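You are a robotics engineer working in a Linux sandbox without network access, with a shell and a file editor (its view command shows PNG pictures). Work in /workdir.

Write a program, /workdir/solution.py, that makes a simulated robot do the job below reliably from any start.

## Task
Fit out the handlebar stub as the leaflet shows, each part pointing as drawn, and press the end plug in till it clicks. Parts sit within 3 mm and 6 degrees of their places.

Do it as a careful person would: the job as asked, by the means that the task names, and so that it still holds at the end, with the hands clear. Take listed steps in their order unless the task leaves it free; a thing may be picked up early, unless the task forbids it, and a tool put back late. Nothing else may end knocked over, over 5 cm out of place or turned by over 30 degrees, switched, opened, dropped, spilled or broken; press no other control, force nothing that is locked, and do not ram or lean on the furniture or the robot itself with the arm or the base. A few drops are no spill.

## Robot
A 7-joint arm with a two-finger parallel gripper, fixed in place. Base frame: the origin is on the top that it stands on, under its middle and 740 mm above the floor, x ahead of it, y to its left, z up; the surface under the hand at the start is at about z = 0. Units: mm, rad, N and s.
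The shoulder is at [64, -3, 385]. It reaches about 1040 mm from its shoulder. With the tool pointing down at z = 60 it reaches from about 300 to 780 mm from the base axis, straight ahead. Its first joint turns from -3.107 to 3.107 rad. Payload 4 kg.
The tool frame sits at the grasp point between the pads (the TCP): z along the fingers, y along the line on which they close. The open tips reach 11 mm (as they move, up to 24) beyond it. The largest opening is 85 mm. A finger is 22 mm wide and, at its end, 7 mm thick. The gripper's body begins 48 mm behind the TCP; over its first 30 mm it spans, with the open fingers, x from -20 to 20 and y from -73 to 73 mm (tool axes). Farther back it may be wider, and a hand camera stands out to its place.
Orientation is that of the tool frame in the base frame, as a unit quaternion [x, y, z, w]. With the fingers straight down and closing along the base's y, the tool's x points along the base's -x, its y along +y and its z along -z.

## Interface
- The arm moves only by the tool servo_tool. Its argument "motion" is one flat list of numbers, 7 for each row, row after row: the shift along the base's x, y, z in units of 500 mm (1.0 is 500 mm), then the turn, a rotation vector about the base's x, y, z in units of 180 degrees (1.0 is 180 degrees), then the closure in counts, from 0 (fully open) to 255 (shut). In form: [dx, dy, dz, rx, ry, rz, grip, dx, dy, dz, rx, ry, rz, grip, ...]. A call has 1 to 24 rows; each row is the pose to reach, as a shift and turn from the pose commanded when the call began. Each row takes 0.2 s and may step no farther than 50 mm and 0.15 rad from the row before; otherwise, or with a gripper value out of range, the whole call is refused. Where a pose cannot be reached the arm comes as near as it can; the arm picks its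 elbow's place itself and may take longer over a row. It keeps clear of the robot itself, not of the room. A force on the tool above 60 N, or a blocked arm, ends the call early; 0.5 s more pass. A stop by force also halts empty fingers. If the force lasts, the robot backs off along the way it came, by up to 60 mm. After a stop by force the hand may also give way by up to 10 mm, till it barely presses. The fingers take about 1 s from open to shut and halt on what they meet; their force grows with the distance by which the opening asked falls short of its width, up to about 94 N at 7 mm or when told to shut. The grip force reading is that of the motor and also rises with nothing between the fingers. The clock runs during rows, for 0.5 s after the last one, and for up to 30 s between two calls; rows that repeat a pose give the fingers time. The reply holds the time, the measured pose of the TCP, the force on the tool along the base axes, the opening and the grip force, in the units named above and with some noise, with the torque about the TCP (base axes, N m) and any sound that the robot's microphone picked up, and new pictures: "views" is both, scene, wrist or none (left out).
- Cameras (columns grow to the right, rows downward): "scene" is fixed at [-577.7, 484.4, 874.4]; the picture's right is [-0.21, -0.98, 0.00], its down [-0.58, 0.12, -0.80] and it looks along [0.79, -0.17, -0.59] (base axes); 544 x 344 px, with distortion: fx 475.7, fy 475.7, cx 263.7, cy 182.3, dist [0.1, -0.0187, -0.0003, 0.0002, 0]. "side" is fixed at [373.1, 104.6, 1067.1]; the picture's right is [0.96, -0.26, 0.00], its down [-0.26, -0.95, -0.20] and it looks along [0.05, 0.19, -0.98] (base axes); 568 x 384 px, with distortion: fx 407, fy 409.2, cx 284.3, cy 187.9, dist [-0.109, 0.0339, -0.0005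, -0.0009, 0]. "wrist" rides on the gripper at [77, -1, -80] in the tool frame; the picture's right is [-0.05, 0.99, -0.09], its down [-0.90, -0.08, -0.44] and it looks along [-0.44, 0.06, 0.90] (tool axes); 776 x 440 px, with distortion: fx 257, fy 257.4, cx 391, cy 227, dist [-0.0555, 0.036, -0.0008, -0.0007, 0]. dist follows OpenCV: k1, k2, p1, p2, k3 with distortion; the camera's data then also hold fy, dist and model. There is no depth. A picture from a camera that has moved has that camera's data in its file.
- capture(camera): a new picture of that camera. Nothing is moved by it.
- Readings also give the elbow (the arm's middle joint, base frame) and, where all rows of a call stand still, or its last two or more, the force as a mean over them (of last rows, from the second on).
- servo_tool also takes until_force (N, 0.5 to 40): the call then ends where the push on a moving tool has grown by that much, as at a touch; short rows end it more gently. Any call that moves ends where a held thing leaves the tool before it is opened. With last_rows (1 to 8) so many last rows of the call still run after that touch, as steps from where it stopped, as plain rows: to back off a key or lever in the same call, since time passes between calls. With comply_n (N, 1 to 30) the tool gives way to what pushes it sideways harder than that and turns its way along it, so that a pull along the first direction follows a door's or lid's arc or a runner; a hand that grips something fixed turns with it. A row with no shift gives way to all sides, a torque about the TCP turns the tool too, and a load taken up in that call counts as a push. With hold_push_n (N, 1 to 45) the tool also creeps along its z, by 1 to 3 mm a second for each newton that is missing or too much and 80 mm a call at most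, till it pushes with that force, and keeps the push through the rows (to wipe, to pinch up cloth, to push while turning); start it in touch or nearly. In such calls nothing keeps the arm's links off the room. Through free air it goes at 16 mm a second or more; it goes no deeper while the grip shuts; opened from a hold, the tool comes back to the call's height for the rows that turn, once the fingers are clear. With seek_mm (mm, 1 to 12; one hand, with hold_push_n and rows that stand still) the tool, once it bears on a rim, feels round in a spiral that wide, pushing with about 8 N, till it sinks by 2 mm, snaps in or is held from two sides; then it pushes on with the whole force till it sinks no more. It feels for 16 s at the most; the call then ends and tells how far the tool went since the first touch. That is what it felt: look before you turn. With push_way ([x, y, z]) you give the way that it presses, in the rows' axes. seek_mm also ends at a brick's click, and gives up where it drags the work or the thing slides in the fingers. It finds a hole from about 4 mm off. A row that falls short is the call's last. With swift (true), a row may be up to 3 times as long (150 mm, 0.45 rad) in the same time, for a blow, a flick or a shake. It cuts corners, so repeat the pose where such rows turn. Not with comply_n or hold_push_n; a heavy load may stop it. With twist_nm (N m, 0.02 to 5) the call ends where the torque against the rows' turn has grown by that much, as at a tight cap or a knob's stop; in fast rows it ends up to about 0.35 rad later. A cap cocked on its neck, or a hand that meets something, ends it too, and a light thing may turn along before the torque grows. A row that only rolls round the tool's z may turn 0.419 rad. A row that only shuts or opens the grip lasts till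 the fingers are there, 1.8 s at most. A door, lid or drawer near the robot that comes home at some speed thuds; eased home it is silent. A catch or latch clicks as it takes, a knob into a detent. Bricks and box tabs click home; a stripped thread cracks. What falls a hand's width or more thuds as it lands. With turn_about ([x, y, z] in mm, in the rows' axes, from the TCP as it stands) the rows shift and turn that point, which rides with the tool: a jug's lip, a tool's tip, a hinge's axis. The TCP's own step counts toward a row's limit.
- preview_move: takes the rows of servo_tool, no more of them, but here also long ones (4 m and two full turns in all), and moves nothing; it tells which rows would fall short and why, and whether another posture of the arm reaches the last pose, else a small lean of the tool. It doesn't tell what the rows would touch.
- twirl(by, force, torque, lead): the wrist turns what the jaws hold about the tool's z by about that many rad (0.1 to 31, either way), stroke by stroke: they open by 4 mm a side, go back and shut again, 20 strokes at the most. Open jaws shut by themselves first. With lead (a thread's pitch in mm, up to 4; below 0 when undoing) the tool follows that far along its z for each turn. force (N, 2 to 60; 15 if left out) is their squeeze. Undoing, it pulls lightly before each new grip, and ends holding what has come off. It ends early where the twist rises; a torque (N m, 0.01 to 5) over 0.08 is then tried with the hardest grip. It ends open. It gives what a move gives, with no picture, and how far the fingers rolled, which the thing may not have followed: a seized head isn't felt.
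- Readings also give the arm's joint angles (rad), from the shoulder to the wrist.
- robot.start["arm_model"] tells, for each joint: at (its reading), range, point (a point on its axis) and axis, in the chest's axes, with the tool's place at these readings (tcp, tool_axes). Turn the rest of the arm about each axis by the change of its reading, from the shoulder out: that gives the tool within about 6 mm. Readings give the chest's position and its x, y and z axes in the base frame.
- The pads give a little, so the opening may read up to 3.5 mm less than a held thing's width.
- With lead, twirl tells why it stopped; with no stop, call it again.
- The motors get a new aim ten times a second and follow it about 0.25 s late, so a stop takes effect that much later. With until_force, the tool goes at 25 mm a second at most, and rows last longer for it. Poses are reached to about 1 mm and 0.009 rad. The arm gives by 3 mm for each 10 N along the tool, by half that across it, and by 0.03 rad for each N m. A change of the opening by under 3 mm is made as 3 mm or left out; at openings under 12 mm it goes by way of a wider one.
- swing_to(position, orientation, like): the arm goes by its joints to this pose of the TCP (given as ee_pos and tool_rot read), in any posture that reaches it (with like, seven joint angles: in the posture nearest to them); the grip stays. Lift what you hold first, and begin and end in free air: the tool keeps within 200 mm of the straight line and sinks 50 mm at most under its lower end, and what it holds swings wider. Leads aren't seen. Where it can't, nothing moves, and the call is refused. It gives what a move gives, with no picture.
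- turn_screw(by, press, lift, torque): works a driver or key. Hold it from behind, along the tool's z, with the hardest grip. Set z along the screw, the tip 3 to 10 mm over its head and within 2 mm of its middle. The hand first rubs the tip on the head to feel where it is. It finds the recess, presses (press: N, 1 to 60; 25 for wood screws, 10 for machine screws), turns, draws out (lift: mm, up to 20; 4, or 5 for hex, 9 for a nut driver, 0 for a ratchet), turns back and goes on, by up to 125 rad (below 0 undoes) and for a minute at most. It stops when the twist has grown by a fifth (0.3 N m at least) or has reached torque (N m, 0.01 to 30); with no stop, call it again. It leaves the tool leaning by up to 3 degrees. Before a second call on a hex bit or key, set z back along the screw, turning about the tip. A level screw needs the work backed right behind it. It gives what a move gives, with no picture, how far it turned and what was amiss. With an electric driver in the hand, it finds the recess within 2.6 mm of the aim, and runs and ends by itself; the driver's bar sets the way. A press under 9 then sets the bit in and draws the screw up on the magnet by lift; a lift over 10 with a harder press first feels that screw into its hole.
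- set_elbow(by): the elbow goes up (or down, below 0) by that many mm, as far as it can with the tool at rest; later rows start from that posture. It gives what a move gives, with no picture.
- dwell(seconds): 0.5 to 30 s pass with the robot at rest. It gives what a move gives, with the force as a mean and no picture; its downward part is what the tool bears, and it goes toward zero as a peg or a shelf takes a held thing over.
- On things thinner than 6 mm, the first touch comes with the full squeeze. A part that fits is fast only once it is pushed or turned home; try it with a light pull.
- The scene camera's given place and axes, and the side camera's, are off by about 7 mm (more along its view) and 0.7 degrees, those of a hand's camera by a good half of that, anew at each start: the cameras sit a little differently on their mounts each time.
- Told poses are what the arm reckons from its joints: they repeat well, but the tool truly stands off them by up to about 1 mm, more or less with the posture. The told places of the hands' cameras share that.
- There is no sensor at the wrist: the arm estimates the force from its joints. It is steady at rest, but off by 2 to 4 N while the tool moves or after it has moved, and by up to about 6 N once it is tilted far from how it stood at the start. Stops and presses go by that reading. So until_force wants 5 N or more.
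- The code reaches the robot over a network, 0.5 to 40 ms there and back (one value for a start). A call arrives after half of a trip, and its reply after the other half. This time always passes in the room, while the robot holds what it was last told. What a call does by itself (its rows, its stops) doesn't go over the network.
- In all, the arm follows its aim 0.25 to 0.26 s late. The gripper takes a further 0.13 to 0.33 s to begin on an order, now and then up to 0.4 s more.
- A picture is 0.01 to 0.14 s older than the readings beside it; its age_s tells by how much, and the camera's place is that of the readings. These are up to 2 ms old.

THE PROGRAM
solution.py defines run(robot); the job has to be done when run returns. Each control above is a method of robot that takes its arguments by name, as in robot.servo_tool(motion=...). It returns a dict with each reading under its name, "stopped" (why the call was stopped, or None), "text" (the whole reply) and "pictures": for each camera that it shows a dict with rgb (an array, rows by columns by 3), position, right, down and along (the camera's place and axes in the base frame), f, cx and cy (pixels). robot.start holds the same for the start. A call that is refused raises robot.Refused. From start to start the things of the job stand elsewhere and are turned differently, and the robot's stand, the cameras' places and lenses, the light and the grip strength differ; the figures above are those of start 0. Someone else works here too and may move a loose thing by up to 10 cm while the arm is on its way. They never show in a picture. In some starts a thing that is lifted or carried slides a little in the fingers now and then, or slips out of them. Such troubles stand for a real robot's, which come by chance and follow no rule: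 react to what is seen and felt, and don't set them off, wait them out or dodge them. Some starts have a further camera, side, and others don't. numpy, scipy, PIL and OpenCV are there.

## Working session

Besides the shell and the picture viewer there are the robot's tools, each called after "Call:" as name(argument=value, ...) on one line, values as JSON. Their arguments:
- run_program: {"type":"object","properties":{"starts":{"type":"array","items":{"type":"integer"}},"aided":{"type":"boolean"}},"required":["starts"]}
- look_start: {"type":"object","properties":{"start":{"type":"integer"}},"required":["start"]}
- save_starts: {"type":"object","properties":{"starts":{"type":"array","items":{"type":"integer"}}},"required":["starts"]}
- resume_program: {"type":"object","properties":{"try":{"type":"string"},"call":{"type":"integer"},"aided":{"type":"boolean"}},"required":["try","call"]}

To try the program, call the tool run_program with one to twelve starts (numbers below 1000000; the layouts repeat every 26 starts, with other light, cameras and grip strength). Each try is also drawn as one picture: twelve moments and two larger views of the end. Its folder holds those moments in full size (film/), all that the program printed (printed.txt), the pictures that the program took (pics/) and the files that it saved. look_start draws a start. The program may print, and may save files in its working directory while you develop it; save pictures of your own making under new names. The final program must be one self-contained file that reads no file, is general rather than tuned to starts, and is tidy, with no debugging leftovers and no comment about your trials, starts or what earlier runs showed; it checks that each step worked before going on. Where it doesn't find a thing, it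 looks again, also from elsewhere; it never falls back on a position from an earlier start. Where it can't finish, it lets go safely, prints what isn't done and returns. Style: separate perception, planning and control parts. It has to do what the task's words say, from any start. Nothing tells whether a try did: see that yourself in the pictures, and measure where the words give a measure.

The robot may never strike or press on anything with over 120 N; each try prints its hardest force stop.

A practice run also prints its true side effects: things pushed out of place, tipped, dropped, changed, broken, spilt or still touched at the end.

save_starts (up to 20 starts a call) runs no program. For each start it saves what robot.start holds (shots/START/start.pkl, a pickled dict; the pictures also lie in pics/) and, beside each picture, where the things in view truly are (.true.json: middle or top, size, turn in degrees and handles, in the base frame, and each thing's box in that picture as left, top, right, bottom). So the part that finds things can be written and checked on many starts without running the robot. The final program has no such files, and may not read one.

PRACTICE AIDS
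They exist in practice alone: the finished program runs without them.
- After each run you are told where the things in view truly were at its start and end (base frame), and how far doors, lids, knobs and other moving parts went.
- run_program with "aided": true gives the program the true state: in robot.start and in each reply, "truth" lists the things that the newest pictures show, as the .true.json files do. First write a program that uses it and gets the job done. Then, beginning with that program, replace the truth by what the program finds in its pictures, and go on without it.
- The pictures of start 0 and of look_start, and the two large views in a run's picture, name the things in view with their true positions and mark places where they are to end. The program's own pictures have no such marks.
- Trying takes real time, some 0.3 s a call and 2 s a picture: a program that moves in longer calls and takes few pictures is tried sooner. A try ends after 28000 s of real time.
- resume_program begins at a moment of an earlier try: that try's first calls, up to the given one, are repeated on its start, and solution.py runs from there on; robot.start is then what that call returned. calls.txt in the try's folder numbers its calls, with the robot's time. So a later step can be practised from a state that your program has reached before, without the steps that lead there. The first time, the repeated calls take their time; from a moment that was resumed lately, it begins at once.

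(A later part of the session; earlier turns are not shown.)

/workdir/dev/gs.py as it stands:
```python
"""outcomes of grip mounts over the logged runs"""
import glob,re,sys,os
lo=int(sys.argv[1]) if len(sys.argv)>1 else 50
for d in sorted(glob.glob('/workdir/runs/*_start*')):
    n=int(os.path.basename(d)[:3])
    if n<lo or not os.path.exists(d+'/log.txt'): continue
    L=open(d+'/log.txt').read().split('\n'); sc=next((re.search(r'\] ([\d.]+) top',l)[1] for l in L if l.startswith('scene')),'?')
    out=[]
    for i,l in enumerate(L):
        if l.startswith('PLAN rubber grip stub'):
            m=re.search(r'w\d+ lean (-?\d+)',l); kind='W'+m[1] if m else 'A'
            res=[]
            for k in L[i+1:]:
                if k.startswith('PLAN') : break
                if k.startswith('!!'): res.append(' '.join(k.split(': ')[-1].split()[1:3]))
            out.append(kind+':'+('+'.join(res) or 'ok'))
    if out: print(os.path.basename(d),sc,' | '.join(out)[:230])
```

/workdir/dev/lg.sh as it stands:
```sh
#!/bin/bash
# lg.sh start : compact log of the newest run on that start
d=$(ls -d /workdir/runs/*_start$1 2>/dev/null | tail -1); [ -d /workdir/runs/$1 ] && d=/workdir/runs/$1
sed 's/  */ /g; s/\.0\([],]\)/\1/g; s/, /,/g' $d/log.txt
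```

Call:
run_program(starts=[67,61,66,52], aided=true)

```text
start 67: the program ran to its end; ended at 1171 s after 477 calls; force stops 1, the hardest at 60 N; side effects: none; picture: runs/078_start67/film.png
truly, at the start (base frame, mm): gear shifter middle [740.0, -262.0, 0.0], turned -13.0 degrees; brake lever middle [498.0, 96.0, 44.0], turned -103.0 degrees; brass bell middle [558.0, -203.0, 12.0], turned 30.0 degrees; lock ring middle [464.0, -229.0, -2.0], turned -38.0 degrees; rubber grip middle [392.0, 112.0, 39.0], turned -58.0 degrees; lock ring middle [376.0, -281.0, -2.0], turned 78.0 degrees; blue bar end middle [411.0, -53.0, 4.0], turned 36.0 degrees; end plug middle [614.0, -112.0, 4.0], turned -92.0 degrees
truly, at the end (base frame, mm): gear shifter middle [461.0, -108.0, 21.0], turned -47.0 degrees; brake lever middle [493.0, -143.0, 79.0], turned -47.0 degrees; brass bell middle [470.0, -137.0, 63.0], turned -48.0 degrees; lock ring middle [480.0, -128.0, 164.0], turned 54.0 degrees; rubber grip middle [480.0, -128.0, 112.0], turned 109.0 degrees; lock ring middle [480.0, -128.0, 60.0], turned -40.0 degrees; blue bar end middle [511.0, -160.0, 180.0], turned -46.0 degrees; end plug middle [480.0, -128.0, 191.0], turned 159.0 degrees; brass thumb nut middle [273.0, 76.0, 106.0], turned -47.0 degrees; clamping flange middle [273.0, 76.0, 93.0], turned -47.0 degrees; felt wheel middle [273.0, 76.0, 79.0], turned -47.0 degrees; worn wheel middle [273.0, 76.0, 61.0], turned -47.0 degrees; arbor shaft middle [273.0, 76.0, 57.0], turned -47.0 degrees; handlebar leaflet middle [793.0, -11.0, 123.0], turned -47.0 degrees

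start 61: the program ran to its end; ended at 2219 s after 947 calls; force stops 0; side effects: none; picture: runs/078_start61/film.png
truly, at the start (base frame, mm): gear shifter middle [670.0, 9.0, -2.0], turned -61.0 degrees; brake lever middle [633.0, 224.0, 40.0], turned 163.0 degrees; brass bell middle [593.0, 85.0, 10.0], turned 94.0 degrees; lock ring middle [805.0, 149.0, -4.0], turned 159.0 degrees; rubber grip middle [436.0, 208.0, 36.0], turned 177.0 degrees; lock ring middle [375.0, 252.0, -4.0], turned -128.0 degrees; blue bar end middle [497.0, 290.0, 3.0], turned 49.0 degrees; end plug middle [377.0, 116.0, 2.0], turned -33.0 degrees
truly, at the end (base frame, mm): gear shifter middle [466.0, 184.0, 19.0], turned -1.0 degrees; brake lever middle [511.0, 183.0, 74.0], turned -1.0 degrees; brass bell middle [491.0, 171.0, 58.0], turned -4.0 degrees; lock ring middle [492.0, 183.0, 56.0], turned 12.0 degrees; rubber grip middle [492.0, 183.0, 104.0], turned -141.0 degrees; lock ring middle [492.0, 183.0, 153.0], turned -166.0 degrees; blue bar end middle [534.0, 183.0, 169.0], turned 0.0 degrees; end plug middle [492.0, 183.0, 179.0], turned -62.0 degrees; brass thumb nut middle [202.0, 177.0, 100.0], turned -1.0 degrees; clamping flange middle [202.0, 177.0, 87.0], turned -1.0 degrees; felt wheel middle [202.0, 177.0, 74.0], turned -1.0 degrees; worn wheel middle [202.0, 177.0, 56.0], turned -1.0 degrees; arbor shaft middle [202.0, 177.0, 53.0], turned -1.0 degrees

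start 66: the program ran to its end; ended at 1434 s after 597 calls; force stops 0; side effects: none; picture: runs/078_start66/film.png
truly, at the start (base frame, mm): gear shifter middle [711.0, 252.0, -2.0], turned -36.0 degrees; brake lever middle [326.0, 179.0, 41.0], turned 43.0 degrees; brass bell middle [502.0, 109.0, 10.0], turned 97.0 degrees; lock ring middle [444.0, 334.0, -3.0], turned -94.0 degrees; rubber grip middle [518.0, 180.0, 36.0], turned 146.0 degrees; lock ring middle [493.0, 341.0, -3.0], turned 126.0 degrees; blue bar end middle [556.0, -13.0, 3.0], turned 12.0 degrees; end plug middle [619.0, 287.0, 3.0], turned 110.0 degrees; brass thumb nut middle [166.0, 198.0, 100.0], turned 2.0 degrees; clamping flange middle [166.0, 198.0, 87.0], turned 2.0 degrees; felt wheel middle [166.0, 198.0, 74.0], turned 2.0 degrees; worn wheel middle [166.0, 198.0, 56.0], turned 2.0 degrees; arbor shaft middle [166.0, 198.0, 53.0], turned 2.0 degrees; handlebar leaflet middle [535.0, 524.0, 134.0], turned 1.0 degrees
truly, at the end (base frame, mm): gear shifter middle [429.0, 219.0, 19.0], turned 2.0 degrees; brake lever middle [475.0, 221.0, 75.0], turned 3.0 degrees; brass bell middle [456.0, 208.0, 59.0], turned 2.0 degrees; lock ring middle [456.0, 220.0, 57.0], turned 18.0 degrees; rubber grip middle [456.0, 220.0, 106.0], turned -134.0 degrees; lock ring middle [456.0, 220.0, 155.0], turned 138.0 degrees; blue bar end middle [498.0, 222.0, 171.0], turned 3.0 degrees; end plug middle [456.0, 220.0, 182.0], turned -172.0 degrees; brass thumb nut middle [166.0, 198.0, 100.0], turned 2.0 degrees; clamping flange middle [166.0, 198.0, 87.0], turned 2.0 degrees; felt wheel middle [166.0, 198.0, 74.0], turned 2.0 degrees; worn wheel middle [166.0, 198.0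, 56.0], turned 2.0 degrees; handlebar leaflet middle [535.0, 524.0, 134.0], turned 1.0 degrees

start 52: the program ran to its end; ended at 1250 s after 501 calls; force stops 0; side effects: none; picture: runs/078_start52/film.png
truly, at the start (base frame, mm): gear shifter middle [436.0, 219.0, 7.0], turned 64.0 degrees; brake lever middle [479.0, 441.0, 50.0], turned -68.0 degrees; brass bell middle [288.0, 412.0, 19.0], turned -139.0 degrees; lock ring middle [657.0, 321.0, 5.0], turned -64.0 degrees; rubber grip middle [143.0, 333.0, 45.0], turned 31.0 degrees; lock ring middle [538.0, 163.0, 5.0], turned 38.0 degrees; blue bar end middle [617.0, 238.0, 11.0], turned 12.0 degrees; end plug middle [382.0, 394.0, 11.0], turned -112.0 degrees; brass thumb nut middle [83.0, 282.0, 110.0], turned 6.0 degrees; clamping flange middle [83.0, 282.0, 97.0], turned 6.0 degrees; felt wheel middle [83.0, 282.0, 83.0], turned 6.0 degrees; worn wheel middle [83.0, 282.0, 65.0], turned 6.0 degrees; arbor shaft middle [83.0, 282.0, 62.0], turned 6.0 degrees; arbor leaflet middle [-68.0, 587.0, 136.0], turned 6.0 degrees; scrap tray middle [-51.0, 390.0, 13.0], turned -15.0 degrees
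truly, at the end (base frame, mm): gear shifter middle [344.0, 318.0, 28.0], turned 5.0 degrees; brake lever middle [391.0, 322.0, 84.0], turned 5.0 degrees; brass bell middle [372.0, 308.0, 68.0], turned 5.0 degrees; lock ring middle [371.0, 320.0, 66.0], turned 139.0 degrees; rubber grip middle [371.0, 320.0, 116.0], turned -166.0 degrees; lock ring middle [371.0, 320.0, 166.0], turned -177.0 degrees; blue bar end middle [414.0, 325.0, 182.0], turned 6.0 degrees; end plug middle [371.0, 320.0, 193.0], turned 119.0 degrees; brass thumb nut middle [83.0, 282.0, 110.0], turned 6.0 degrees; clamping flange middle [83.0, 282.0, 97.0], turned 6.0 degrees; felt wheel middle [83.0, 282.0, 83.0], turned 6.0 degrees; worn wheel middle [83.0, 282.0, 65.0], turned 6.0 degrees; handlebar leaflet middle [461.0, 635.0, 136.0], turned 5.0 degrees; arbor shaft middle [83.0, 282.0, 62.0], turned 6.0 degrees
```

```bash
cd /workdir; python dev/sm.py 078_ | cut -c1-200
```

```text
078_start52 shifter:25, !slipped out, shifter:25, lever:-10, bell:-15, STRAIGHTEN, bell:-25, ring:45, grip:0, ring:0, end:0, !slipped out, end:0, STRAIGHTEN, shifter:20, plug:5, snap, !All parts are, 
078_start61 grip DRAG 0, shifter:25, lever:-10, !slid in, bell:45, !slipped out, bell>tip, !slid in, bell:45, ring:45, seek, grip:0, thud, !slipped out, thud, grip:0, thud, !didn't go, none, grip>tip,
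078_start66 shifter:25, lever:0, bell DRAG 0, bell:30, ring:40, grip:0, !didn't go, grip:0, !didn't go, grip:0, !didn't go, grip:0, ring:0, end:0, thud, !slipped out, end>tip, end:-5, plug:0, snap, !A
078_start67 shifter:25, lever:-10, bell:30, ring:45, grip:tip, ring:0, end:0, STRAIGHTEN, bell:30, plug:0, !things aren't where, plug>tip, plug>tip, plug:0, snap, !All parts are, MB 547 cpu 136 | shif
```

```bash
cd /workdir; python dev/sm.py 078_start61; python dev/sm.py 078_start66;  for r in 078_start61 078_start66; do dev/lg.sh $r | awk '/^PLAN rubber/{g=1} /^PLAN/&&!/rubber/{g=0} g' | awk '/rim/{p=1} /^!!/{print; p=0} p' | cut -c1-140 | head -75; done
```

```text
078_start61 grip DRAG 0, shifter:25, lever:-10, !slid in, bell:45, !slipped out, bell>tip, !slid in, bell:45, ring:45, seek, grip:0, thud, !slipped out, thud, grip:0, thud, !didn't go, none, grip>tip, grip:0, !didn't go, thud, !slipped out, grip>tip, grip:0, !didn't go, grip:0, !didn't go, grip:0, thud, !slipped out, grip:0, !didn't go, grip:0, !didn't go, grip:0, !didn't go, grip:0, ring:0, end:0, seek, plug:0, snap, !All parts are, MB 641 cpu 218 | shifter 0.1/0.6(0.6)/0.52 lever 0.1/-0.5(-0.5)/0.51 bell 0.1/-1.9(1.1)/0.63 ring 0.0/-0.0/0.65 grip 0.0/0.0/0.66 end 0.2/1.3(0.3)/0.67 plug 0.3/-0.0/0.74
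078_start66 shifter:25, lever:0, bell DRAG 0, bell:30, ring:40, grip:0, !didn't go, grip:0, !didn't go, grip:0, !didn't go, grip:0, ring:0, end:0, thud, !slipped out, end>tip, end:-5, plug:0, snap, !All parts are, MB 600 cpu 167 | shifter 0.0/-0.1(0.4)/0.55 lever 0.0/0.3(-0.2)/0.47 bell 0.0/0.3(0.8)/0.60 ring 0.0/0.0/0.66 grip 0.0/0.0/0.65 end 0.2/0.1(-0.4)/0.68 plug 0.4/-0.0/0.74
!! Step 5,rubber grip: it slipped out of the fingers.
 rim 268.9 end [492.5,183.3,147]
 #351 897s servo 7r [0,0,-5] 9 -> [492.8,183.2,268.7] F [1,-0,-1] w 20.8 12.8 
 #352 899s servo 3r [0,0,0] -> [492.5,183.3,267.5] F [1,0,0] w 26.7 1.9 
 #353 901s servo 8r [0,0,-2.5] -> [492.5,182.9,265.4] F [1,0,-0] w 26.4 2.1 
 #354 903s servo 8r [0,0,-2.5] -> [492.5,183.7,263] F [0,-1,-2] w 26.7 1.5 
 #355 905s servo 5r [0.9,0,0] -> [493.3,183,263.4] F [2,-1,-1] w 26.4 2.1 
 #356 907s servo 8r [0,0,-2.5] -> [493.1,183.4,260.5] F [1,-1,-1] w 26.7 1.7 
 #357 908s servo 5r [-1.8,0,0] -> [491.9,183.5,260.8] F [1,0,-0] w 26.4 1.5 
 #358 910s servo 8r [0,0,-2.5] -> [491.8,183.8,258.3] F [1,0,-1] w 26.7 1.8 
 #359 912s servo 5r [0.9,0.9,0] -> [492.6,184.3,257.7] F [1,-0,0] w 26.4 1.5 
 #360 914s servo 8r [0,0,-2.5] -> [492.6,184.1,255] F [-0,-0,-1] w 26.7 1.6 
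 #361 916s servo 5r [0,-1.8,0] -> [492.6,182.5,255.2] F [1,-0,-1] w 26.4 1.0 
 #362 918s servo 8r [0,0,-2.5] -> [492.5,182.5,253.2] F [1,0,-1] w 26.4 1.8 
 #363 920s servo 3r [0,0,0] -> [492.5,182.6,253.1] F [0,0,-2] w 19.1 0.1 thud stopped in row 3: the held thing left the tool; the commanded 
 #364 922s servo 3r [0,0,0] -> [492.5,182.6,253.1] F [0,0,-2] w 18.8 0.0 
 #365 923s servo 3r [0,0,0] -> [492.5,182.6,253.1] F [0,0,-2] w 15.8 0.0 
!! Step 5,rubber grip: it didn't go onto the tube.
 rim 268.3 end [492.1,183.1,146.4]
 #441 1108s servo 7r [0,0,-5] 9 -> [492.1,183.3,267.5] F [2,-1,-1] w 26.7 1.6 
 #442 1110s servo 3r [0,0,0] -> [492.1,183.4,267.6] F [2,-1,-1] w 26.7 1.8 
 #443 1112s servo 8r [0,0,-2.5] -> [492.4,183.3,265.1] F [0,-2,-1] w 26.4 1.8 
 #444 1114s servo 8r [0,0,-2.5] -> [491.7,183.7,262.7] F [-1,-1,-2] w 26.4 2.4 
 #445 1115s servo 5r [0.9,0,0] -> [493.3,183.3,262.8] F [0,1,-2] w 26.4 3.4 
 #446 1117s servo 8r [0,0,-2.5] -> [492.8,183.5,259.7] F [0,-1,-2] w 26.4 2.0 
 #447 1119s servo 5r [-1.8,0,0] -> [491.3,183.6,260.3] F [1,-0,-0] w 26.1 1.2 
 #448 1121s servo 8r [0,0,-2.5] -> [491,183.5,257.5] F [1,0,-1] w 26.4 1.5 
 #449 1123s servo 5r [0.9,0.9,0] -> [492.5,184.4,256.7] F [1,0,-0] w 26.1 1.3 
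 #450 1126s servo 8r [0,0,-2.5] -> [492.1,183.9,254.8] F [0,1,-1] w 26.1 1.8 
 #451 1128s servo 5r [0,-1.8,0] -> [492.2,182.3,255.5] F [0,0,-0] w 26.1 1.4 
 #452 1130s servo 8r [0,0,-2.5] -> [492.2,182.7,252.4] F [-0,1,-0] w 26.1 2.3 
 #453 1132s servo 3r [0,0,0] -> [492.1,182.7,252.5] F [0,1,0] w 20.1 12.2 
!! Step 5,rubber grip: it didn't go onto the tube.
!! Step 5,rubber grip: it slipped out of the fingers.
 rim 269.0 end [491.7,183.1,147.1]
 #539 1343s servo 7r [0,0,-5] 9 -> [491.8,183.1,268.8] F [2,-1,-0] w 18.5 19.7 
 #540 1344s servo 3r [0,0,0] -> [491.7,183.1,268.6] F [2,-1,-1] w 26.1 1.8 
 #541 1346s servo 8r [0,0,-2.5] -> [491.6,182.8,265.9] F [2,-2,-0] w 26.1 2.1 
 #542 1349s servo 8r [0,0,-2.5] -> [492.2,183.3,263.1] F [1,-1,-1] w 26.1 2.4 
 #543 1350s servo 5r [0.9,0,0] -> [492.1,183.1,263.2] F [1,-1,-1] w 26.4 1.6 
 #544 1352s servo 8r [0,0,-2.5] -> [492.1,183.1,260.5] F [0,-1,-1] w 26.4 1.8 
 #545 1354s servo 5r [-1.8,0,0] -> [490.9,183.2,260.7] F [1,-0,0] w 26.1 1.8 
 #546 1356s servo 8r [0,0,-2.5] -> [490.4,183.1,258.3] F [2,-1,-0] w 26.4 2.8 
 #547 1358s servo 5r [0.9,0.9,0] -> [491.8,183.6,258.3] F [1,0,0] w 26.1 2.8 
 #548 1360s servo 8r [0,0,-2.5] -> [491.8,183.1,255.8] F [3,-1,-1] w 26.1 1.3 
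 #549 1361s servo 5r [0,-1.8,0] -> [491.7,182,256.4] F [1,-1,-0] w 26.1 2.0 
 #550 1363s servo 8r [0,0,-2.5] -> [491.7,182.3,253] F [2,-0,-2] w 26.4 1.3 
 #551 1365s servo 3r [0,0,0] -> [491.7,182.3,253.1] F [2,-0,-1] w 20.1 13.0 
!! Step 5,rubber grip: it didn't go onto the tube.
 rim 270.6 end [491.9,183.3,148.7]
 #578 1417s servo 7r [0,0,-5] 9 -> [491.8,183.6,270.6] F [0,-0,-1] w 26.1 1.9 
 #579 1418s servo 3r [0,0,0] -> [491.9,183.6,270.5] F [0,-0,-1] w 26.1 1.4 
 #580 1420s servo 8r [0,0,-2.5] -> [492,183.4,267.4] F [2,-0,-1] w 26.4 1.6 
 #581 1422s servo 8r [0,0,-2.5] -> [492.1,183.6,264.9] F [1,-1,-1] w 26.4 2.4 
 #582 1424s servo 5r [0.9,0,0] -> [493.2,183,265.3] F [0,-0,-1] w 26.1 2.4 
 #583 1426s servo 8r [0,0,-2.5] -> [492.8,183.5,262.7] F [1,0,-1] w 26.4 2.2 
 #584 1428s servo 5r [-1.8,0,0] -> [491.5,183.5,262.7] F [1,0,0] w 26.1 1.7 
 #585 1430s servo 8r [0,0,-2.5] -> [491.2,183.3,260] F [1,-0,-1] w 26.1 2.1 
 #586 1431s servo 5r [0.9,0.9,0] -> [492.2,183.8,260.3] F [2,-1,-1] w 26.1 1.6 
 #587 1433s servo 8r [0,0,-2.5] -> [492.4,183.8,258] F [1,-2,-1] w 26.1 1.3 
 #588 1435s servo 5r [0,-1.8,0] -> [492.4,182.5,257.7] F [1,-1,-1] w 26.1 1.6 
 #589 1437s servo 8r [0,0,-2.5] -> [492.4,182.6,255.2] F [1,-0,-0] w 26.1 1.1 
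 #590 1438s servo 3r [0,0,0] -> [492.5,182.5,255.2] F [1,0,-0] w 20.1 13.2 
!! Step 5,rubber grip: it didn't go onto the tube.
!! Step 5,rubber grip: it slipped out of the fingers.
 rim 268.6 end [492.3,183.1,146.7]
 #666 1621s servo 7r [0,0,-5] 9 -> [492,183.5,268.1] F [2,1,-2] w 26.4 2.2 
 #667 1623s servo 3r [0,0,0] -> [492,183.6,268.3] F [2,1,-2] w 26.4 2.5 
 #668 1625s servo 8r [0,0,-2.5] -> [492.2,183.3,265.5] F [0,0,-1] w 26.4 1.1 
 #669 1627s servo 8r [0,0,-2.5] -> [492.5,183.3,263.1] F [1,0,-1] w 26.4 1.6 stopped in row 8: the held thing left the tool; the commanded p
 #670 1628s servo 5r [0.9,0,0] -> [493.2,183.3,263.1] F [2,-0,-0] w 26.1 2.4 
 #671 1630s servo 8r [0,0,-2.5] -> [493,183.6,260.5] F [1,0,-0] w 26.1 2.3 
 #672 1632s servo 5r [-1.8,0,0] -> [491.4,183.5,260.6] F [0,0,0] w 26.4 2.5 
 #673 1634s servo 8r [0,0,-2.5] -> [491.4,183.3,258.1] F [2,1,-1] w 26.4 2.0 
 #674 1636s servo 5r [0.9,0.9,0] -> [492.9,184.4,258.8] F [0,0,-0] w 26.1 1.6 
 rim 270.5 end [456,220.2,147.5]
 #230 602s servo 7r [0,0,-5] 9 -> [455.9,220.3,269.7] F [3,-0,0] w 26.8 2.5 
 #231 604s servo 3r [0,0,0] -> [456,220.5,269.9] F [3,-1,0] w 26.8 2.8 
 #232 606s servo 8r [0,0,-2.5] -> [456,220.1,267.2] F [1,-0,0] w 26.8 2.9 
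 #233 607s servo 8r [0,0,-2.5] -> [455.9,220,264.9] F [0,0,-1] w 26.8 2.7 stopped in row 6: the held thing left the tool; the commanded pose
 #234 609s servo 5r [0.9,0,0] -> [457.1,220.1,264.7] F [0,-1,-2] w 26.8 2.8 
 #235 611s servo 8r [0,0,-2.5] -> [457.1,219.8,262.3] F [0,-0,-1] w 26.8 3.0 
 #236 612s servo 5r [-1.8,0,0] -> [455.2,220,262.7] F [2,-1,-1] w 26.8 3.1 
 #237 614s servo 8r [0,0,-2.5] -> [454.8,220.2,259.9] F [1,-3,-0] w 26.8 2.9 
 #238 616s servo 5r [0.9,0.9,0] -> [456,221.1,260.3] F [0,0,2] w 26.8 2.9 
 #239 618s servo 8r [0,0,-2.5] -> [455.8,221.1,257.5] F [-0,0,-1] w 26.8 2.9 
 #240 620s servo 5r [0,-1.8,0] -> [456.2,219,258.3] F [1,0,1] w 26.8 3.1 
 #241 622s servo 8r [0,0,-2.5] -> [456,219.3,255.1] F [1,0,0] w 26.8 2.5 
 #242 624s servo 3r [0,0,0] -> [456.1,219.6,255.4] F [2,1,2] w 22.8 16.1 
!! Step 5,rubber grip: it didn't go onto the tube.
 rim 271.1 end [456.6,220.3,148.1]
 #284 719s servo 7r [0,0,-5] 9 -> [456.4,220.9,271.4] F [1,-1,2] w 23.2 18.5 
 #285 720s servo 3r [0,0,0] -> [456.3,220.9,270] F [2,1,1] w 27.6 3.0 
 #286 722s servo 8r [0,0,-2.5] -> [456.7,220.5,267.6] F [0,0,-1] w 27.6 3.3 
 #287 724s servo 3r [0,0,0] -> [456.8,220.4,267.7] F [0,0,-0] w 23.2 18.0 
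!! Step 5,rubber grip: it didn't go onto the tube.
 rim 270.4 end [456.2,220.3,147.3]
 #314 775s servo 7r [0,0,-5] 9 -> [456.2,220.8,269.5] F [1,1,2] w 27.6 3.6 
 #315 776s servo 3r [0,0,0] -> [456.2,220.7,269.6] F [1,0,2] w 27.6 2.9 
 #316 778s servo 8r [0,0,-2.5] -> [456.3,220.4,266.8] F [1,-0,-1] w 26.8 2.3 
 #317 780s servo 8r [0,0,-2.5] -> [456.5,220.1,264.4] F [2,1,1] w 26.8 2.2 
 #318 782s servo 5r [0.9,0,0] -> [457.1,220.5,264.4] F [2,1,-1] w 26.8 2.1 
 #319 784s servo 8r [0,0,-2.5] -> [457,220.3,261.9] F [1,1,2] w 26.8 2.1 
 #320 785s servo 5r [-1.8,0,0] -> [455.5,220.3,262.1] F [-0,-0,-0] w 26.8 2.5 
 #321 787s servo 8r [0,0,-2.5] -> [455.2,219.6,259.5] F [-0,0,0] w 26.8 2.3 
 #322 789s servo 5r [0.9,0.9,0] -> [456.7,221.2,260] F [-0,-0,2] w 27.1 2.0 
 #323 791s servo 8r [0,0,-2.5] -> [455.9,221.1,257] F [1,-1,0] w 27.1 2.0 
 #324 792s servo 5r [0,-1.8,0] -> [455.7,219.4,257.3] F [3,-0,4] w 26.8 2.2 
 #325 795s servo 8r [0,0,-2.5] -> [456,219.5,254.3] F [2,0,0] w 26.8 1.9 
 #326 797s servo 3r [0,0,0] -> [456.1,219.4,254.5] F [2,0,0] w 22.8 15.8 
!! Step 5,rubber grip: it didn't go onto the tube.
 rim 270.5 end [456.1,220.2,147.4]
 #355 851s servo 7r [0,0,-5] 9 -> [456.6,220.2,270.9] F [1,1,3] w 22.8 16.4 
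 #356 853s servo 3r [0,0,0] -> [456.5,220.3,269.4] F [1,1,0] w 27.1 2.4 
 #357 855s servo 8r [0,0,-2.5] -> [456.4,220.5,267.6] F [2,2,-0] w 28.1 5.3 
 #358 855s servo 1r [0,0,0] -> [456.4,220.5,267.4] F [2,2,-0] w 28.1 5.8 PIC 
 follow pushed rubber grip d [-0.6,0,-1.8] rot [-0.4,-10.7,0] sup 0.21>0.57 | err [-1,0.1,-0.8] yaw 0.0 tilt 11/11
 #359 859s servo 14r [-10.2,-0.5,-0.2] -> [445.8,220.1,266.4] F [2,1,-1] w 28.1 5.4 
 #360 861s servo 8r [0,0,-5] -> [446.1,219.6,261.7] F [2,-1,-0] w 28.3 6.0 
 #361 863s servo 8r [0,0,-7] -> [446,219.6,254.5] F [1,1,-0] w 28.1 8.0 
 #362 869s servo 24r [0,0,-92.8] 12 -> [445.8,219.9,161.5] F [1,0,-0] w 28.1 8.3 
 #363 870s servo 3r [0,0,-11.6] 12 -> [445.7,219.9,150.4] F [2,1,2] w 28.1 8.0 
 #364 871s servo 3r [0,0,0] -> [445.7,219.9,150.3] F [2,1,2] w 37.6 0.0 
 #365 874s servo 13r [-0.3,0.2,190.1] -> [445.7,220.1,341] F [2,-0,-2] w 37.6 0.1 
 #366 876s servo 3r [0,0,0] -> [445.6,220,340.6] F [2,-0,-2] w 85.2 0.1 
 #367 879s swing -> [428.3,220,347.6] F [2,-1,-1] w 85.2 0.0 
 #368 882s swing -> [411.2,220.1,350.4] F [2,1,0] w 85.2 0.1 
 #369 885s swing -> [393.2,220.9,349.2] F [1,0,1] w 85.2 0.1 
 #370 888s swing -> [375.5,221.5,343.5] F [2,-1,-1] w 85.2 0.0 
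 #371 889s servo 1r [0,0,0] -> [375.6,221.5,343.5] F [2,-1,-1] w 85.2 0.0 PIC 
 #372 892s swing -> [417.3,244.9,346] F [1,0,0] w 85.2 0.1 
 #373 894s swing -> [457.6,267.7,346.2] F [1,0,-1] w 85.2 0.1 
 #374 897s swing -> [496.8,288.5,343.3] F [1,-0,-0] w 85.2 0.1 
 #375 898s servo 1r [0,0,0] -> [496.7,288.4,343.6] F [1,-0,0] w 85.2 0.0 PIC 
 #376 901s swing -> [500.4,218.7,346.5] F [2,-1,-0] w 85.2 0.1 
 #377 905s swing -> [495.3,150.5,343.8] F [0,-0,1] w 85.2 0.0 
 #378 906s servo 1r [0,0,0] -> [495.2,150.7,343.7] F [0,-0,1] w 85.2 0.0 PIC 
 follow stub gear shifter d [-0,-0,0] rot [-0,0,0.1] sup 0.43>0.43 off 0.0 0.5 merit 0.53 | err [1.1,0.2,-1.3] yaw 1.0 tilt 0/0
 follow stub brake lever d [-0.1,-0,0] rot [0,-0.3,1.1] sup 0.43>0.47 off -0.0 0.4 merit 0.56 | err [1.4,-0.8,-2.5] yaw -0.1 tilt 1/0
 follow stub bell d [0,-0.1,-0] rot [0,0,-0.3] sup 0.54>0.54 off 0.0 0.8 merit 0.58 | err [1.4,-0.1,-1.6] yaw 1.3 tilt 0/0
 follow stub rubber grip d [0.1,-0.1,0] rot [0.1,0.1,-0] sup 0.62>0.64 off 0.0 0.0 merit 0.65 | err [0.1,0.1,-1.7] yaw 0.0 tilt 0/0
```

```bash
cd /workdir; ls -lt dev/x_* dev/exp* | head -20; grep -l -i "tilt\|lean" dev/x_*; ls runs | awk -F_ '{print $1}' | uniq -c | awk '{printf "%s:%s ",$2,$1}'; for d in dev/src_old*; do echo $d; grep -n "def coax_on" -A26 $d/p_job.py | grep -i "turn\|tilt" ; done
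```

```text
-rw-r--r-- 1 agent agent 1574 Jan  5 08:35 dev/x_ease.py
-rw-r--r-- 1 agent agent 2043 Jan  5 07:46 dev/x_deep.py
-rw-r--r-- 1 agent agent 2236 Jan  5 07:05 dev/x_low.py
-rw-r--r-- 1 agent agent  806 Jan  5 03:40 dev/x_probe.py
-rw-r--r-- 1 agent agent 1114 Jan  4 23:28 dev/x_plug.py
-rw-r--r-- 1 agent agent 1641 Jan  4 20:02 dev/x_cycle.py
-rw-r--r-- 1 agent agent 1921 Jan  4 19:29 dev/x_wring.py
-rw-r--r-- 1 agent agent 2409 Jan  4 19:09 dev/x_rock.py
-rw-r--r-- 1 agent agent 2220 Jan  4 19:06 dev/x_wall3.py
-rw-r--r-- 1 agent agent 2253 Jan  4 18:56 dev/x_wall2.py
-rw-r--r-- 1 agent agent 2206 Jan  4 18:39 dev/x_wall.py
-rw-r--r-- 1 agent agent 2134 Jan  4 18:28 dev/x_grip11.py
-rw-r--r-- 1 agent agent  274 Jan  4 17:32 dev/x_grip.py
-rw-r--r-- 1 agent agent 1998 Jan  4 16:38 dev/x_grip10.py
-rw-r--r-- 1 agent agent 1912 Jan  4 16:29 dev/x_grip9.py
-rw-r--r-- 1 agent agent 2160 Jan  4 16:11 dev/x_grip8.py
-rw-r--r-- 1 agent agent 1792 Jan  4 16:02 dev/x_grip7.py
-rw-r--r-- 1 agent agent 1477 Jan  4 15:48 dev/x_grip6.py
-rw-r--r-- 1 agent agent 2174 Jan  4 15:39 dev/x_grip5.py
-rw-r--r-- 1 agent agent 1466 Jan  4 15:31 dev/x_grip4.py
dev/x_cycle.py
dev/x_deep.py
dev/x_ease.py
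dev/x_grip10.py
dev/x_grip11.py
dev/x_grip3.py
dev/x_grip5.py
dev/x_grip7.py
dev/x_grip8.py
dev/x_grip9.py
dev/x_low.py
dev/x_plug.py
dev/x_rock.py
dev/x_wall.py
dev/x_wall2.py
dev/x_wall3.py
dev/x_wring.py
003:1 004:1 005:1 006:1 007:1 008:12 009:1 010:2 011:2 012:1 013:1 014:4 015:4 016:4 017:6 018:1 019:1 020:4 021:4 022:4 023:4 024:4 025:4 026:3 027:2 028:4 029:2 030:3 031:3 032:2 033:3 034:3 035:3 036:4 037:4 038:4 039:4 040:4 041:2 042:2 043:3 044:4 045:4 046:4 047:4 048:4 049:4 050:4 051:4 052:4 055:1 056:3 057:4 058:4 059:4 060:4 061:4 062:4 063:4 064:1 065:2 066:4 067:4 068:4 069:4 070:4 071:4 072:4 073:4 074:4 075:4 076:4 077:4 078:4 dev/src_old1
dev/src_old2
263-                arm.trace([arm.aim.turned(turn_onto(axis, Z), mouth)], 3)
dev/src_old3
285-                return self.thread_on(arm.height + 2)
297-            arm.trace([arm.pose.turned(turn(hinge * 2 * DEG), bore)], 3)
dev/src_old4
296-                return self.thread_on(arm.height + 2)
305-            arm.trace([arm.pose.turned(turn_onto(part.body.axis, unit(part.body.axis + 2 * Z)), top)], 3)
310-            arm.trace([arm.pose.turned(turn(hinge * 2 * DEG), part.body.pose.p)], 3)
dev/src_old5
306-                return self.thread_on(arm.height + 2)
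315-            arm.trace([arm.pose.turned(turn_onto(part.body.axis, unit(part.body.axis + 2 * Z)), top)], 3)
320-            arm.trace([arm.pose.turned(turn(hinge * 2 * DEG), part.body.pose.p)], 3)
dev/src_old6
306-                return self.thread_on(arm.height + 2)
315-            arm.trace([arm.pose.turned(turn_onto(part.body.axis, unit(part.body.axis + 2 * Z)), top)], 3)
320-            arm.trace([arm.pose.turned(turn(hinge * 2 * DEG), part.body.pose.p)], 3)
dev/src_old7
299-                return self.thread_on(arm.height + 2)
308-            arm.trace([arm.pose.turned(turn_onto(part.body.axis, unit(part.body.axis + 2 * Z)), top)], 3)
313-            arm.trace([arm.pose.turned(turn(hinge * 2 * DEG), part.body.pose.p)], 3)
dev/src_old8
316-        return opened
324-            arm.trace([arm.pose.turned(turn_onto(part.body.axis, unit(part.body.axis + 2 * Z)), top)], 3)
```

```bash
cd /workdir; grep -n "def wall_grasps" -B3 -A45 src/h_plan.py; grep -n "BORE\|TUBE_R\|FINGER_W" src/*.py | head -20
```

```text
166-
167-
168-@lru_cache(16)
169:def wall_grasps(kind, scale):
170-    """All grasps of an upright sleeve with the corner of one pad in its bore, the best first."""
171-    chord, found = 14 * scale, []
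172-    inner, outer = np.sqrt((BORE * scale) ** 2 - chord ** 2 / 4), kind.shape.solids[0].radius * scale
173-    for lean, side, yaw in lattice((45, 35, 25, -25, -35, -45), (-90, 90), ALL_YAWS).reshape(-1, 3):
174-        centre = kind.height * scale * Z + (inner + outer) / 2 * heading(yaw + side * DEG)
175-        tool = pinching_pose(centre, outer - inner, chord * np.sin(2 * abs(lean) * DEG) / 2, yaw, lean * DEG)
176-        found.append(Grasp(tool, outer - inner, (45 - abs(lean)) / 40 + (lean < 0), (lean, side), True))
177-    return sorted(found, key=lambda grasp: grasp.cost)
178-
179-
180-def fallen_grasps(kind, body):
181-    """All grasps of a part that lies on another face."""
182-    up, floor, found = body.pose.R[2], body.bottom, []
183-    waists = [waist for solid in kind.shape.solids for waist in solid.waists(up)]
184-    for i, (centre, across, width) in enumerate([*waists, *kind.spans]):
185-        if abs(across @ up) < 0.3 and 8 < width < 60:
186-            cost = np.linalg.norm(centre - kind.shape.middle) / 40 if i < len(waists) else -1
187-            cost += 2 * (abs(across @ up) > 0.15)
188-            centre, width = body.point(centre), width * body.scale
189-            for side, lean, spot in lattice((-90, 90), LEANS, (0, -0.5, 0.5)).reshape(-1, 3):
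190-                tool = body.pose.inverse() @ pinching_pose(
191-                    centre, width, min(centre[2] - floor - 0.8, max(8, width / 4)),
192-                    bearing(body.pose.R @ across) + side * DEG, lean * DEG, spot)
193-                if kind.reversible and tool.R[2, 2] > 0:
194-                    tool = kind.reversal(body.scale) @ tool
195-                found.append(Grasp(tool, width, cost + abs(lean) / 100 + abs(spot), (*centre, side, spot)))
196-    return found
197-
198-
199-def rough_grasps(body):
200-    """Grasps from all sides that are good enough to draw a body over the top, the best first."""
201-    floor, found = body.bottom, []
202-    for centre in [body.point(solid.ball[0]) for solid in body.shape.solids if solid.ball[1] > 12]:
203-        for spot, lean, yaw in lattice((0, -0.7, 0.7), LEANS[::2], ALL_YAWS).reshape(-1, 3):
204-            tool = pinching_pose(centre, 30, min(centre[2] - floor - 0.8, 8), yaw, lean * DEG, spot)
205-            x, y, z = tool.local(body.skin).T
206-            between = y[(np.abs(x) < PAD_WIDTH / 2 + 1) & (z < finger_reach(30) + 1)]
207-            width = np.ptp(between) if len(between) else 0
208-            if 8 < width < 65:
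209-                tool = tool @ Pose(p=(between.min() + width / 2) * Y)
210-                found.append(Grasp(body.pose.inverse() @ tool, width,
211-                                   max(0, width - 33) / 8 + abs(lean) / 60 + 2 * abs(spot)))
212-    return sorted(found, key=lambda grasp: grasp.cost)
213-
214-
src/b_models.py:7:BORE = 11.45
src/b_models.py:8:TUBE_RADIUS = 11.1
src/b_models.py:29:    return Rod(colour, (0, 0, 0.4), (0, 0, height - 0.4), radius, BORE)
src/b_models.py:39:    Rod("steel", (0, 0, COLLAR_TOP), (0, 0, 186), TUBE_RADIUS, rims=(0,)),
src/b_models.py:40:    Rod("steel", (0, 0, 185), (0, 0, TUBE_TOP), TUBE_RADIUS, 8.9, rims=(1,)),
src/b_models.py:43:TUBE_END = Shape(Rod("steel", (0, 0, 170), (0, 0, TUBE_TOP), TUBE_RADIUS, 8.9, rims=(1,)))
src/h_plan.py:172:    inner, outer = np.sqrt((BORE * scale) ** 2 - chord ** 2 / 4), kind.shape.solids[0].radius * scale
src/h_plan.py:459:        by_wall = part.kind.soft and 2 * BORE * self.scale > PAD_WIDTH - 0.15 and part.misfits % 3 < 2
```

```bash
cd /workdir; cat dev/x_rock.py; echo ------; cat dev/x_wall3.py; echo -----; python dev/gs.py 60 | cut -c1-170 | tail -45
```

```text
MODES=('rock','tilt','rock','tilt','rock','tilt')
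EASES=(2.7,2.2,1.8,1.4,1.0,0.7)
LEAFLET_ORDER=(GRIP,SHIFTER,LEVER,BELL,RING,RING,BAR_END,PLUG)
object.__setattr__(GRIP,'slides',((80,0),))
object.__setattr__(GRIP,'pinches',(Pinch((0,0,86),31,10),))
def _only(self):
    self.survey(); sc=self.scene; arm=self.arm; n=[0]
    def thread(rim):
        W=self.hold.grasp.width; mode=MODES[n[0]]; n[0]+=1; T=[]; top=sc.tube_top
        def state(tag):
            t=[t for t in arm.reading['truth'] if 'grip' in t['name']]
            if not t: return T.append(tag+':gone')
            t=t[0]; tl=min(t['tilt'],180-t['tilt'])
            T.append(f"{tag}:{W-arm.opening:.1f}/{arm.reading['grip_force']:.1f}/z{t['centre'][2]-48*sc.stub.scale*np.cos(tl*DEG)-top[2]:.0f}/t{tl}")
        try:
            p=arm.aim.shifted((rim-arm.aim.p[2])*Z); ax=unit(np.cross(p.R[:,1],Z)); a0=bearing(ax); z=0
            def at(z,tilt=0,side=0,off=0):
                d=heading(a0+side*DEG); return p.turned(turn(np.cross(Z,d)*tilt*DEG),top).shifted(off*d+z*Z)
            rigid=False
            for s in EASES:
                if mode=='rock':
                    z-=1; arm.trace([at(z)],1)
                    if arm.opening>W-s-3.3: arm.spread(W-s-5.5)
                    arm.spread(W-s); state(f'E{s}')
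                    arm.servo([at(z-4*i/12,5,i*36) for i in range(12)]+[at(z-4)]); z-=4
                else:
                    if z==0: arm.trace([at(4,7,0,1.5)],6)
                    z-=1; arm.trace([at(z,7,0,1.5)],1)
                    if arm.opening>W-s-3.3: arm.spread(W-s-5.5)
                    arm.spread(W-s); state(f'E{s}')
                    z-=2; arm.trace([at(z,7,0,1.5)],0.7)
                state('m')
                arm.spread(W-7.5); state('g')
                arm.gripping=arm.reading['grip_force']>1
                if not arm.gripping: T.append('FELL'); raise Setback('fell')
                if arm.opening>W-3.6: rigid=True; break
            T.append('RIGID' if rigid else 'NEVER')
        finally: print('TRY',mode,*T)
        self.check_held(arm.look())
        self.hold.offers=0; self.withdraw(); raise Setback('next')
    self.coax_on=thread
    for _ in range(24):
        try:
            if n[0]>=len(MODES) and not self.hold or sc.stack: break
            self.step(1)
        except Impasse: break
        except Setback as e:
            print(e)
    self.recover()
Job.run=_only
------

# (lean, chord, asked opening)
MODES=((40,15,0),(25,10,0))
LEAFLET_ORDER=(GRIP,SHIFTER,LEVER,BELL,RING,RING,BAR_END,PLUG)
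object.__setattr__(GRIP,'slides',((100,0),))
object.__setattr__(GRIP,'soft',False)
_n=[0]
_go=grasps_of
def grasps_of(kind,scale):
    if kind is not GRIP: return _go(kind,scale)
    lean,chord,roll=MODES[min(_n[0],len(MODES)-1)]; chord*=scale
    inner=np.sqrt((BORE*scale)**2-chord**2/4); outer=15.5*scale; l=lean*DEG
    return [Grasp(pinching_pose(c,outer-inner,chord*abs(np.sin(l))*np.cos(l),yaw,l).turned(turn(heading(yaw)*side*roll*DEG),c),outer-inner,0,('wall',lean,side)) for side in (-1,1) for yaw in ALL_YAWS for c in [96*scale*Z+side*(inner+outer)/2*heading(yaw+90*DEG)]]
_cl=Planner.clearance
def _clear(self,poses,opening,body,carried=None):
    r=_cl(self,poses,opening,body,carried)
    return r+2.5 if body.shape is GRIP.shape and opening<20 else r
Planner.clearance=_clear
def _only(self):
    self.survey(); sc=self.scene; arm=self.arm; part=sc.parts[0]
    def state():
        t=[t for t in arm.reading.get('truth',[]) if 'grip' in t['name']]
        s=f"w{arm.opening}/{arm.reading['grip_force']:.0f}/F{arm.load:.0f}"
        if t: t=t[0]; s+=f"/c{_r(arm.pose.local(t['centre']))}/t{min(t['tilt'],180-t['tilt'])}/yaw{wrap(t['yaw']*DEG-bearing(arm.pose.R[:,1]))/DEG:.0f}".replace(' ','')
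        return s
    for i,m in enumerate(MODES):
        _n[0]=i
        try:
            self.look_for([part]); pl=self.planner()
            way=cheapest(pl.picking(part,g) for g in grasps_of(GRIP,sc.stub.scale))
            if not way or way.blockers: print('TRY',m,'no way'); continue
            self.approach(part,way)
            arm.spread(0); v=arm.look(); b=part.body; y=arm.pose.R[:,1]
            flat=replace(b,shape=GRIP.shape.flattened(b.pose.R.T@y,0.5),pose=b.pose.shifted(0.5*y*(y@(arm.pose.p-b.pose.p))))
            sp=[support(refine(x,[v],(2,2,1,0.03,0.03,0),(4,2,1),sc.bodies(part)),[v],sc.bodies(part)) for x in (b,flat)]
            print('TRY',m,round(way.grasp.width,1),state(),_r(sp,2),'ROUND' if sp[0]>sp[1]+0.25 else 'flat')
            arm.spread(way.opening); self.withdraw()
        except Setback as e:
            print(e); self.recover()
Job.run=_only
-----
063_start54 1.037 W45:slipped out | A:slipped out | A:slipped out | A:isn't in+slipped out | A:slipped out | A:slipped out | W45:slipped out
063_start55 1.071 W45:ok
066_start24 1.054 A:air10.5/9.4/F6 e2.3/2.2/F2 | A:things aren't | A:air8.1/5.6/F3 e2.3/1.4/F0 | A:air8.1/5.7/F4 e3.1/1.4/F1 | A:air11.3/10.4/F4 e3.1/1.3/F-0 | A:air10.5/
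066_start26 0.948 A:air8.7/11.1/F6 e2.1/1.9/F1 | A:air7.6/9.2/F4 e1.3/0.6/F1 | A:it slipped | A:air9.1/12.0/F6 e2.5/2.8/F1 | A:it slipped | A:it slipped | A:it slipped | 
066_start54 1.038 A:air10.1/7.4/F5 e3.1/1.3/F1 | A:air9.8/6.7/F4 e2.2/0.9/F1+it slipped | A:the arm+it isn't+it slid | A:air10.1/6.7/F4 e3.9/1.5/F1+it slipped | A:air9.8/
066_start9 0.913 A:air9.1/8.2/F4 e2.3/1.2/F-0 | A:air8.7/9.4/F6 e1.9/1.5/F0 | A:air7.5/6.5/F4 e3.5/2.2/F0 | A:air9.1/9.6/F7 e2.3/1.8/F0 | A:air9.1/8.6/F6 e1.9/2.2/F0+it s
067_start48 0.943 W45:doesn't stay | A:on.py", line
067_start54 1.038 W45:slipped out
067_start56 1.001 W45:ok
067_start57 1.017 W45:ok
068_start48 0.945 W45:doesn't stay | A:ok
068_start54 1.038 W45:stuck on+slipped out
068_start58 1.048 W45:ok
068_start59 1.022 W45:ok
071_start61 0.922 W45:doesn't stay | A:aren't where | A:slipped out | A:ok
071_start62 1.0 W45:ok
071_start66 0.932 W45:doesn't stay | A:didn't go | W45:doesn't stay | A:ok
072_start24 1.054 A:lowwring 2.7/1.4 | A:peck 2.7/0.7 | A:loworbit 2.7/1.6 | A:lowwring 2.3/1.4 | A:peck 2.7/2.1 | A:loworbit 2.7/1.1 | A:lowwring 1.9/1.7 | A:peck 1.9/2.
072_start54 1.039 A:lowwring 2.2/0.9 | A:peck 2.2/1.5 | A:loworbit 3.1/1.4+it slipped | A:lowwring 2.5/1.1 | A:peck 3.1/1.9 | A:it slipped | A:loworbit 2.5/1.1 | A:lowwri
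072_start61 0.922 A:lowwring 2.2/0.6+it slid | A:peck 2.2/2.7 | A:it isn't | A:it slipped | A:it isn't | A:loworbit 2.2/1.1 | A:lowwring 2.2/2.4+it slid | A:peck 1.9/1.2 
072_start66 0.932 A:lowwring 2.5/7.3+it slipped | A:ON
073_start24 1.055 A:s1.7 2.3/1.5 | A:s1.1 1.1/0.0
073_start54 1.038 A:s1.7 1.4/4.3
073_start61 0.922 A:s1.7 1.9/0.1 | A:s1.1 0.9/0.1
073_start66 0.932 A:s1.7 0.8/0.1 | A:s1.1 0.8/0.0 | A:s0.5 0.8/0.0 | A:s1.7 0.8/3.8+it slipped | A:s1.1 0.8/0.0
074_start24 1.055 A:4:2.3/2/0 17:2.3/2/0 | A:4:2.3/2/1 16:2.3/2/2 | A:5:2.3/1/0 17:2.3/1/2 | A:5:2.3/2/-1 17:2.7/2/1
074_start54 1.038 A:4:3.1/0/1 17:3.1/0/2 | A:4:2.2/1/1 17:2.5/1/0 | A:5:2.5/1/-0 17:2.2/2/0 | A:it slipped | A:4:3.1/2/-0 17:3.1/2/-1
074_start61 0.921 A:4:1.9/1/-1 8:0.5/15/-1 | A:5:0.5/11/-0 true-8
074_start66 0.933 A:4:3.3/7/1 8:3.7/6/-1
075_start40 0.932 A:s2.6 1.0/8 | A:s2.2 1.7/0
075_start52 0.95 A:it slipped | A:s2.6 2.3/0
075_start61 0.922 A:s2.6 2.2/2 | A:s2.2 1.9/2 | A:s2.6 2.2/2 | A:s2.2 1.9/2 | A:it slipped | A:s2.6 2.2/2
075_start66 0.931 A:s2.6 1.3/0
076_start40 0.931 A:it isn't | A:it isn't | A:it isn't | A:it isn't | A:it isn't | A:it isn't | A:it isn't | A:it slipped | A:things aren't | A:it isn't | A:it isn't | A:
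076_start52 0.951 A:it isn't | A:it isn't | A:it isn't | A:it isn't | A:it slipped | A:it isn't | A:it isn't+it slipped
076_start61 0.922 A:it isn't | A:it slipped | A:it isn't | A:it isn't | A:it isn't | A:it isn't | A:it isn't | A:it slipped | A:it isn't | A:it isn't | A:it isn't | A:it 
076_start66 0.932 A:2.5/0 3.0/0 | A:0.1/10 u+it slipped | A:2.5/0 2.5/0 | A:it slipped | A:2.5/0 2.5/0 | A:2.1/3 2.1/3+it slid
077_start40 0.932 A:u u | A:u u | A:u u | A:u u | A:u u
077_start52 0.951 A:it slipped | A:things aren't | A:u u | A:u u | A:u u | A:0.6/15 u | A:it slipped+the hand | A:u u
077_start61 0.922 A:2.9/2 2.9/2 | A:2.9/2 2.9/2 | A:u u | A:2.5/3 2.9/2 | A:2.9/2 2.9/2
077_start66 0.93 A:u u+it wasn't+it wasn't
078_start52 0.95 A:ok
078_start61 0.923 A:slipped out | A:didn't go | A:didn't go+slipped out | A:didn't go | A:didn't go | A:slipped out | A:didn't go | A:didn't go | A:didn't go | A:ok
078_start66 0.932 A:didn't go | A:didn't go | A:didn't go | A:ok
078_start67 0.964 W45:ok
```

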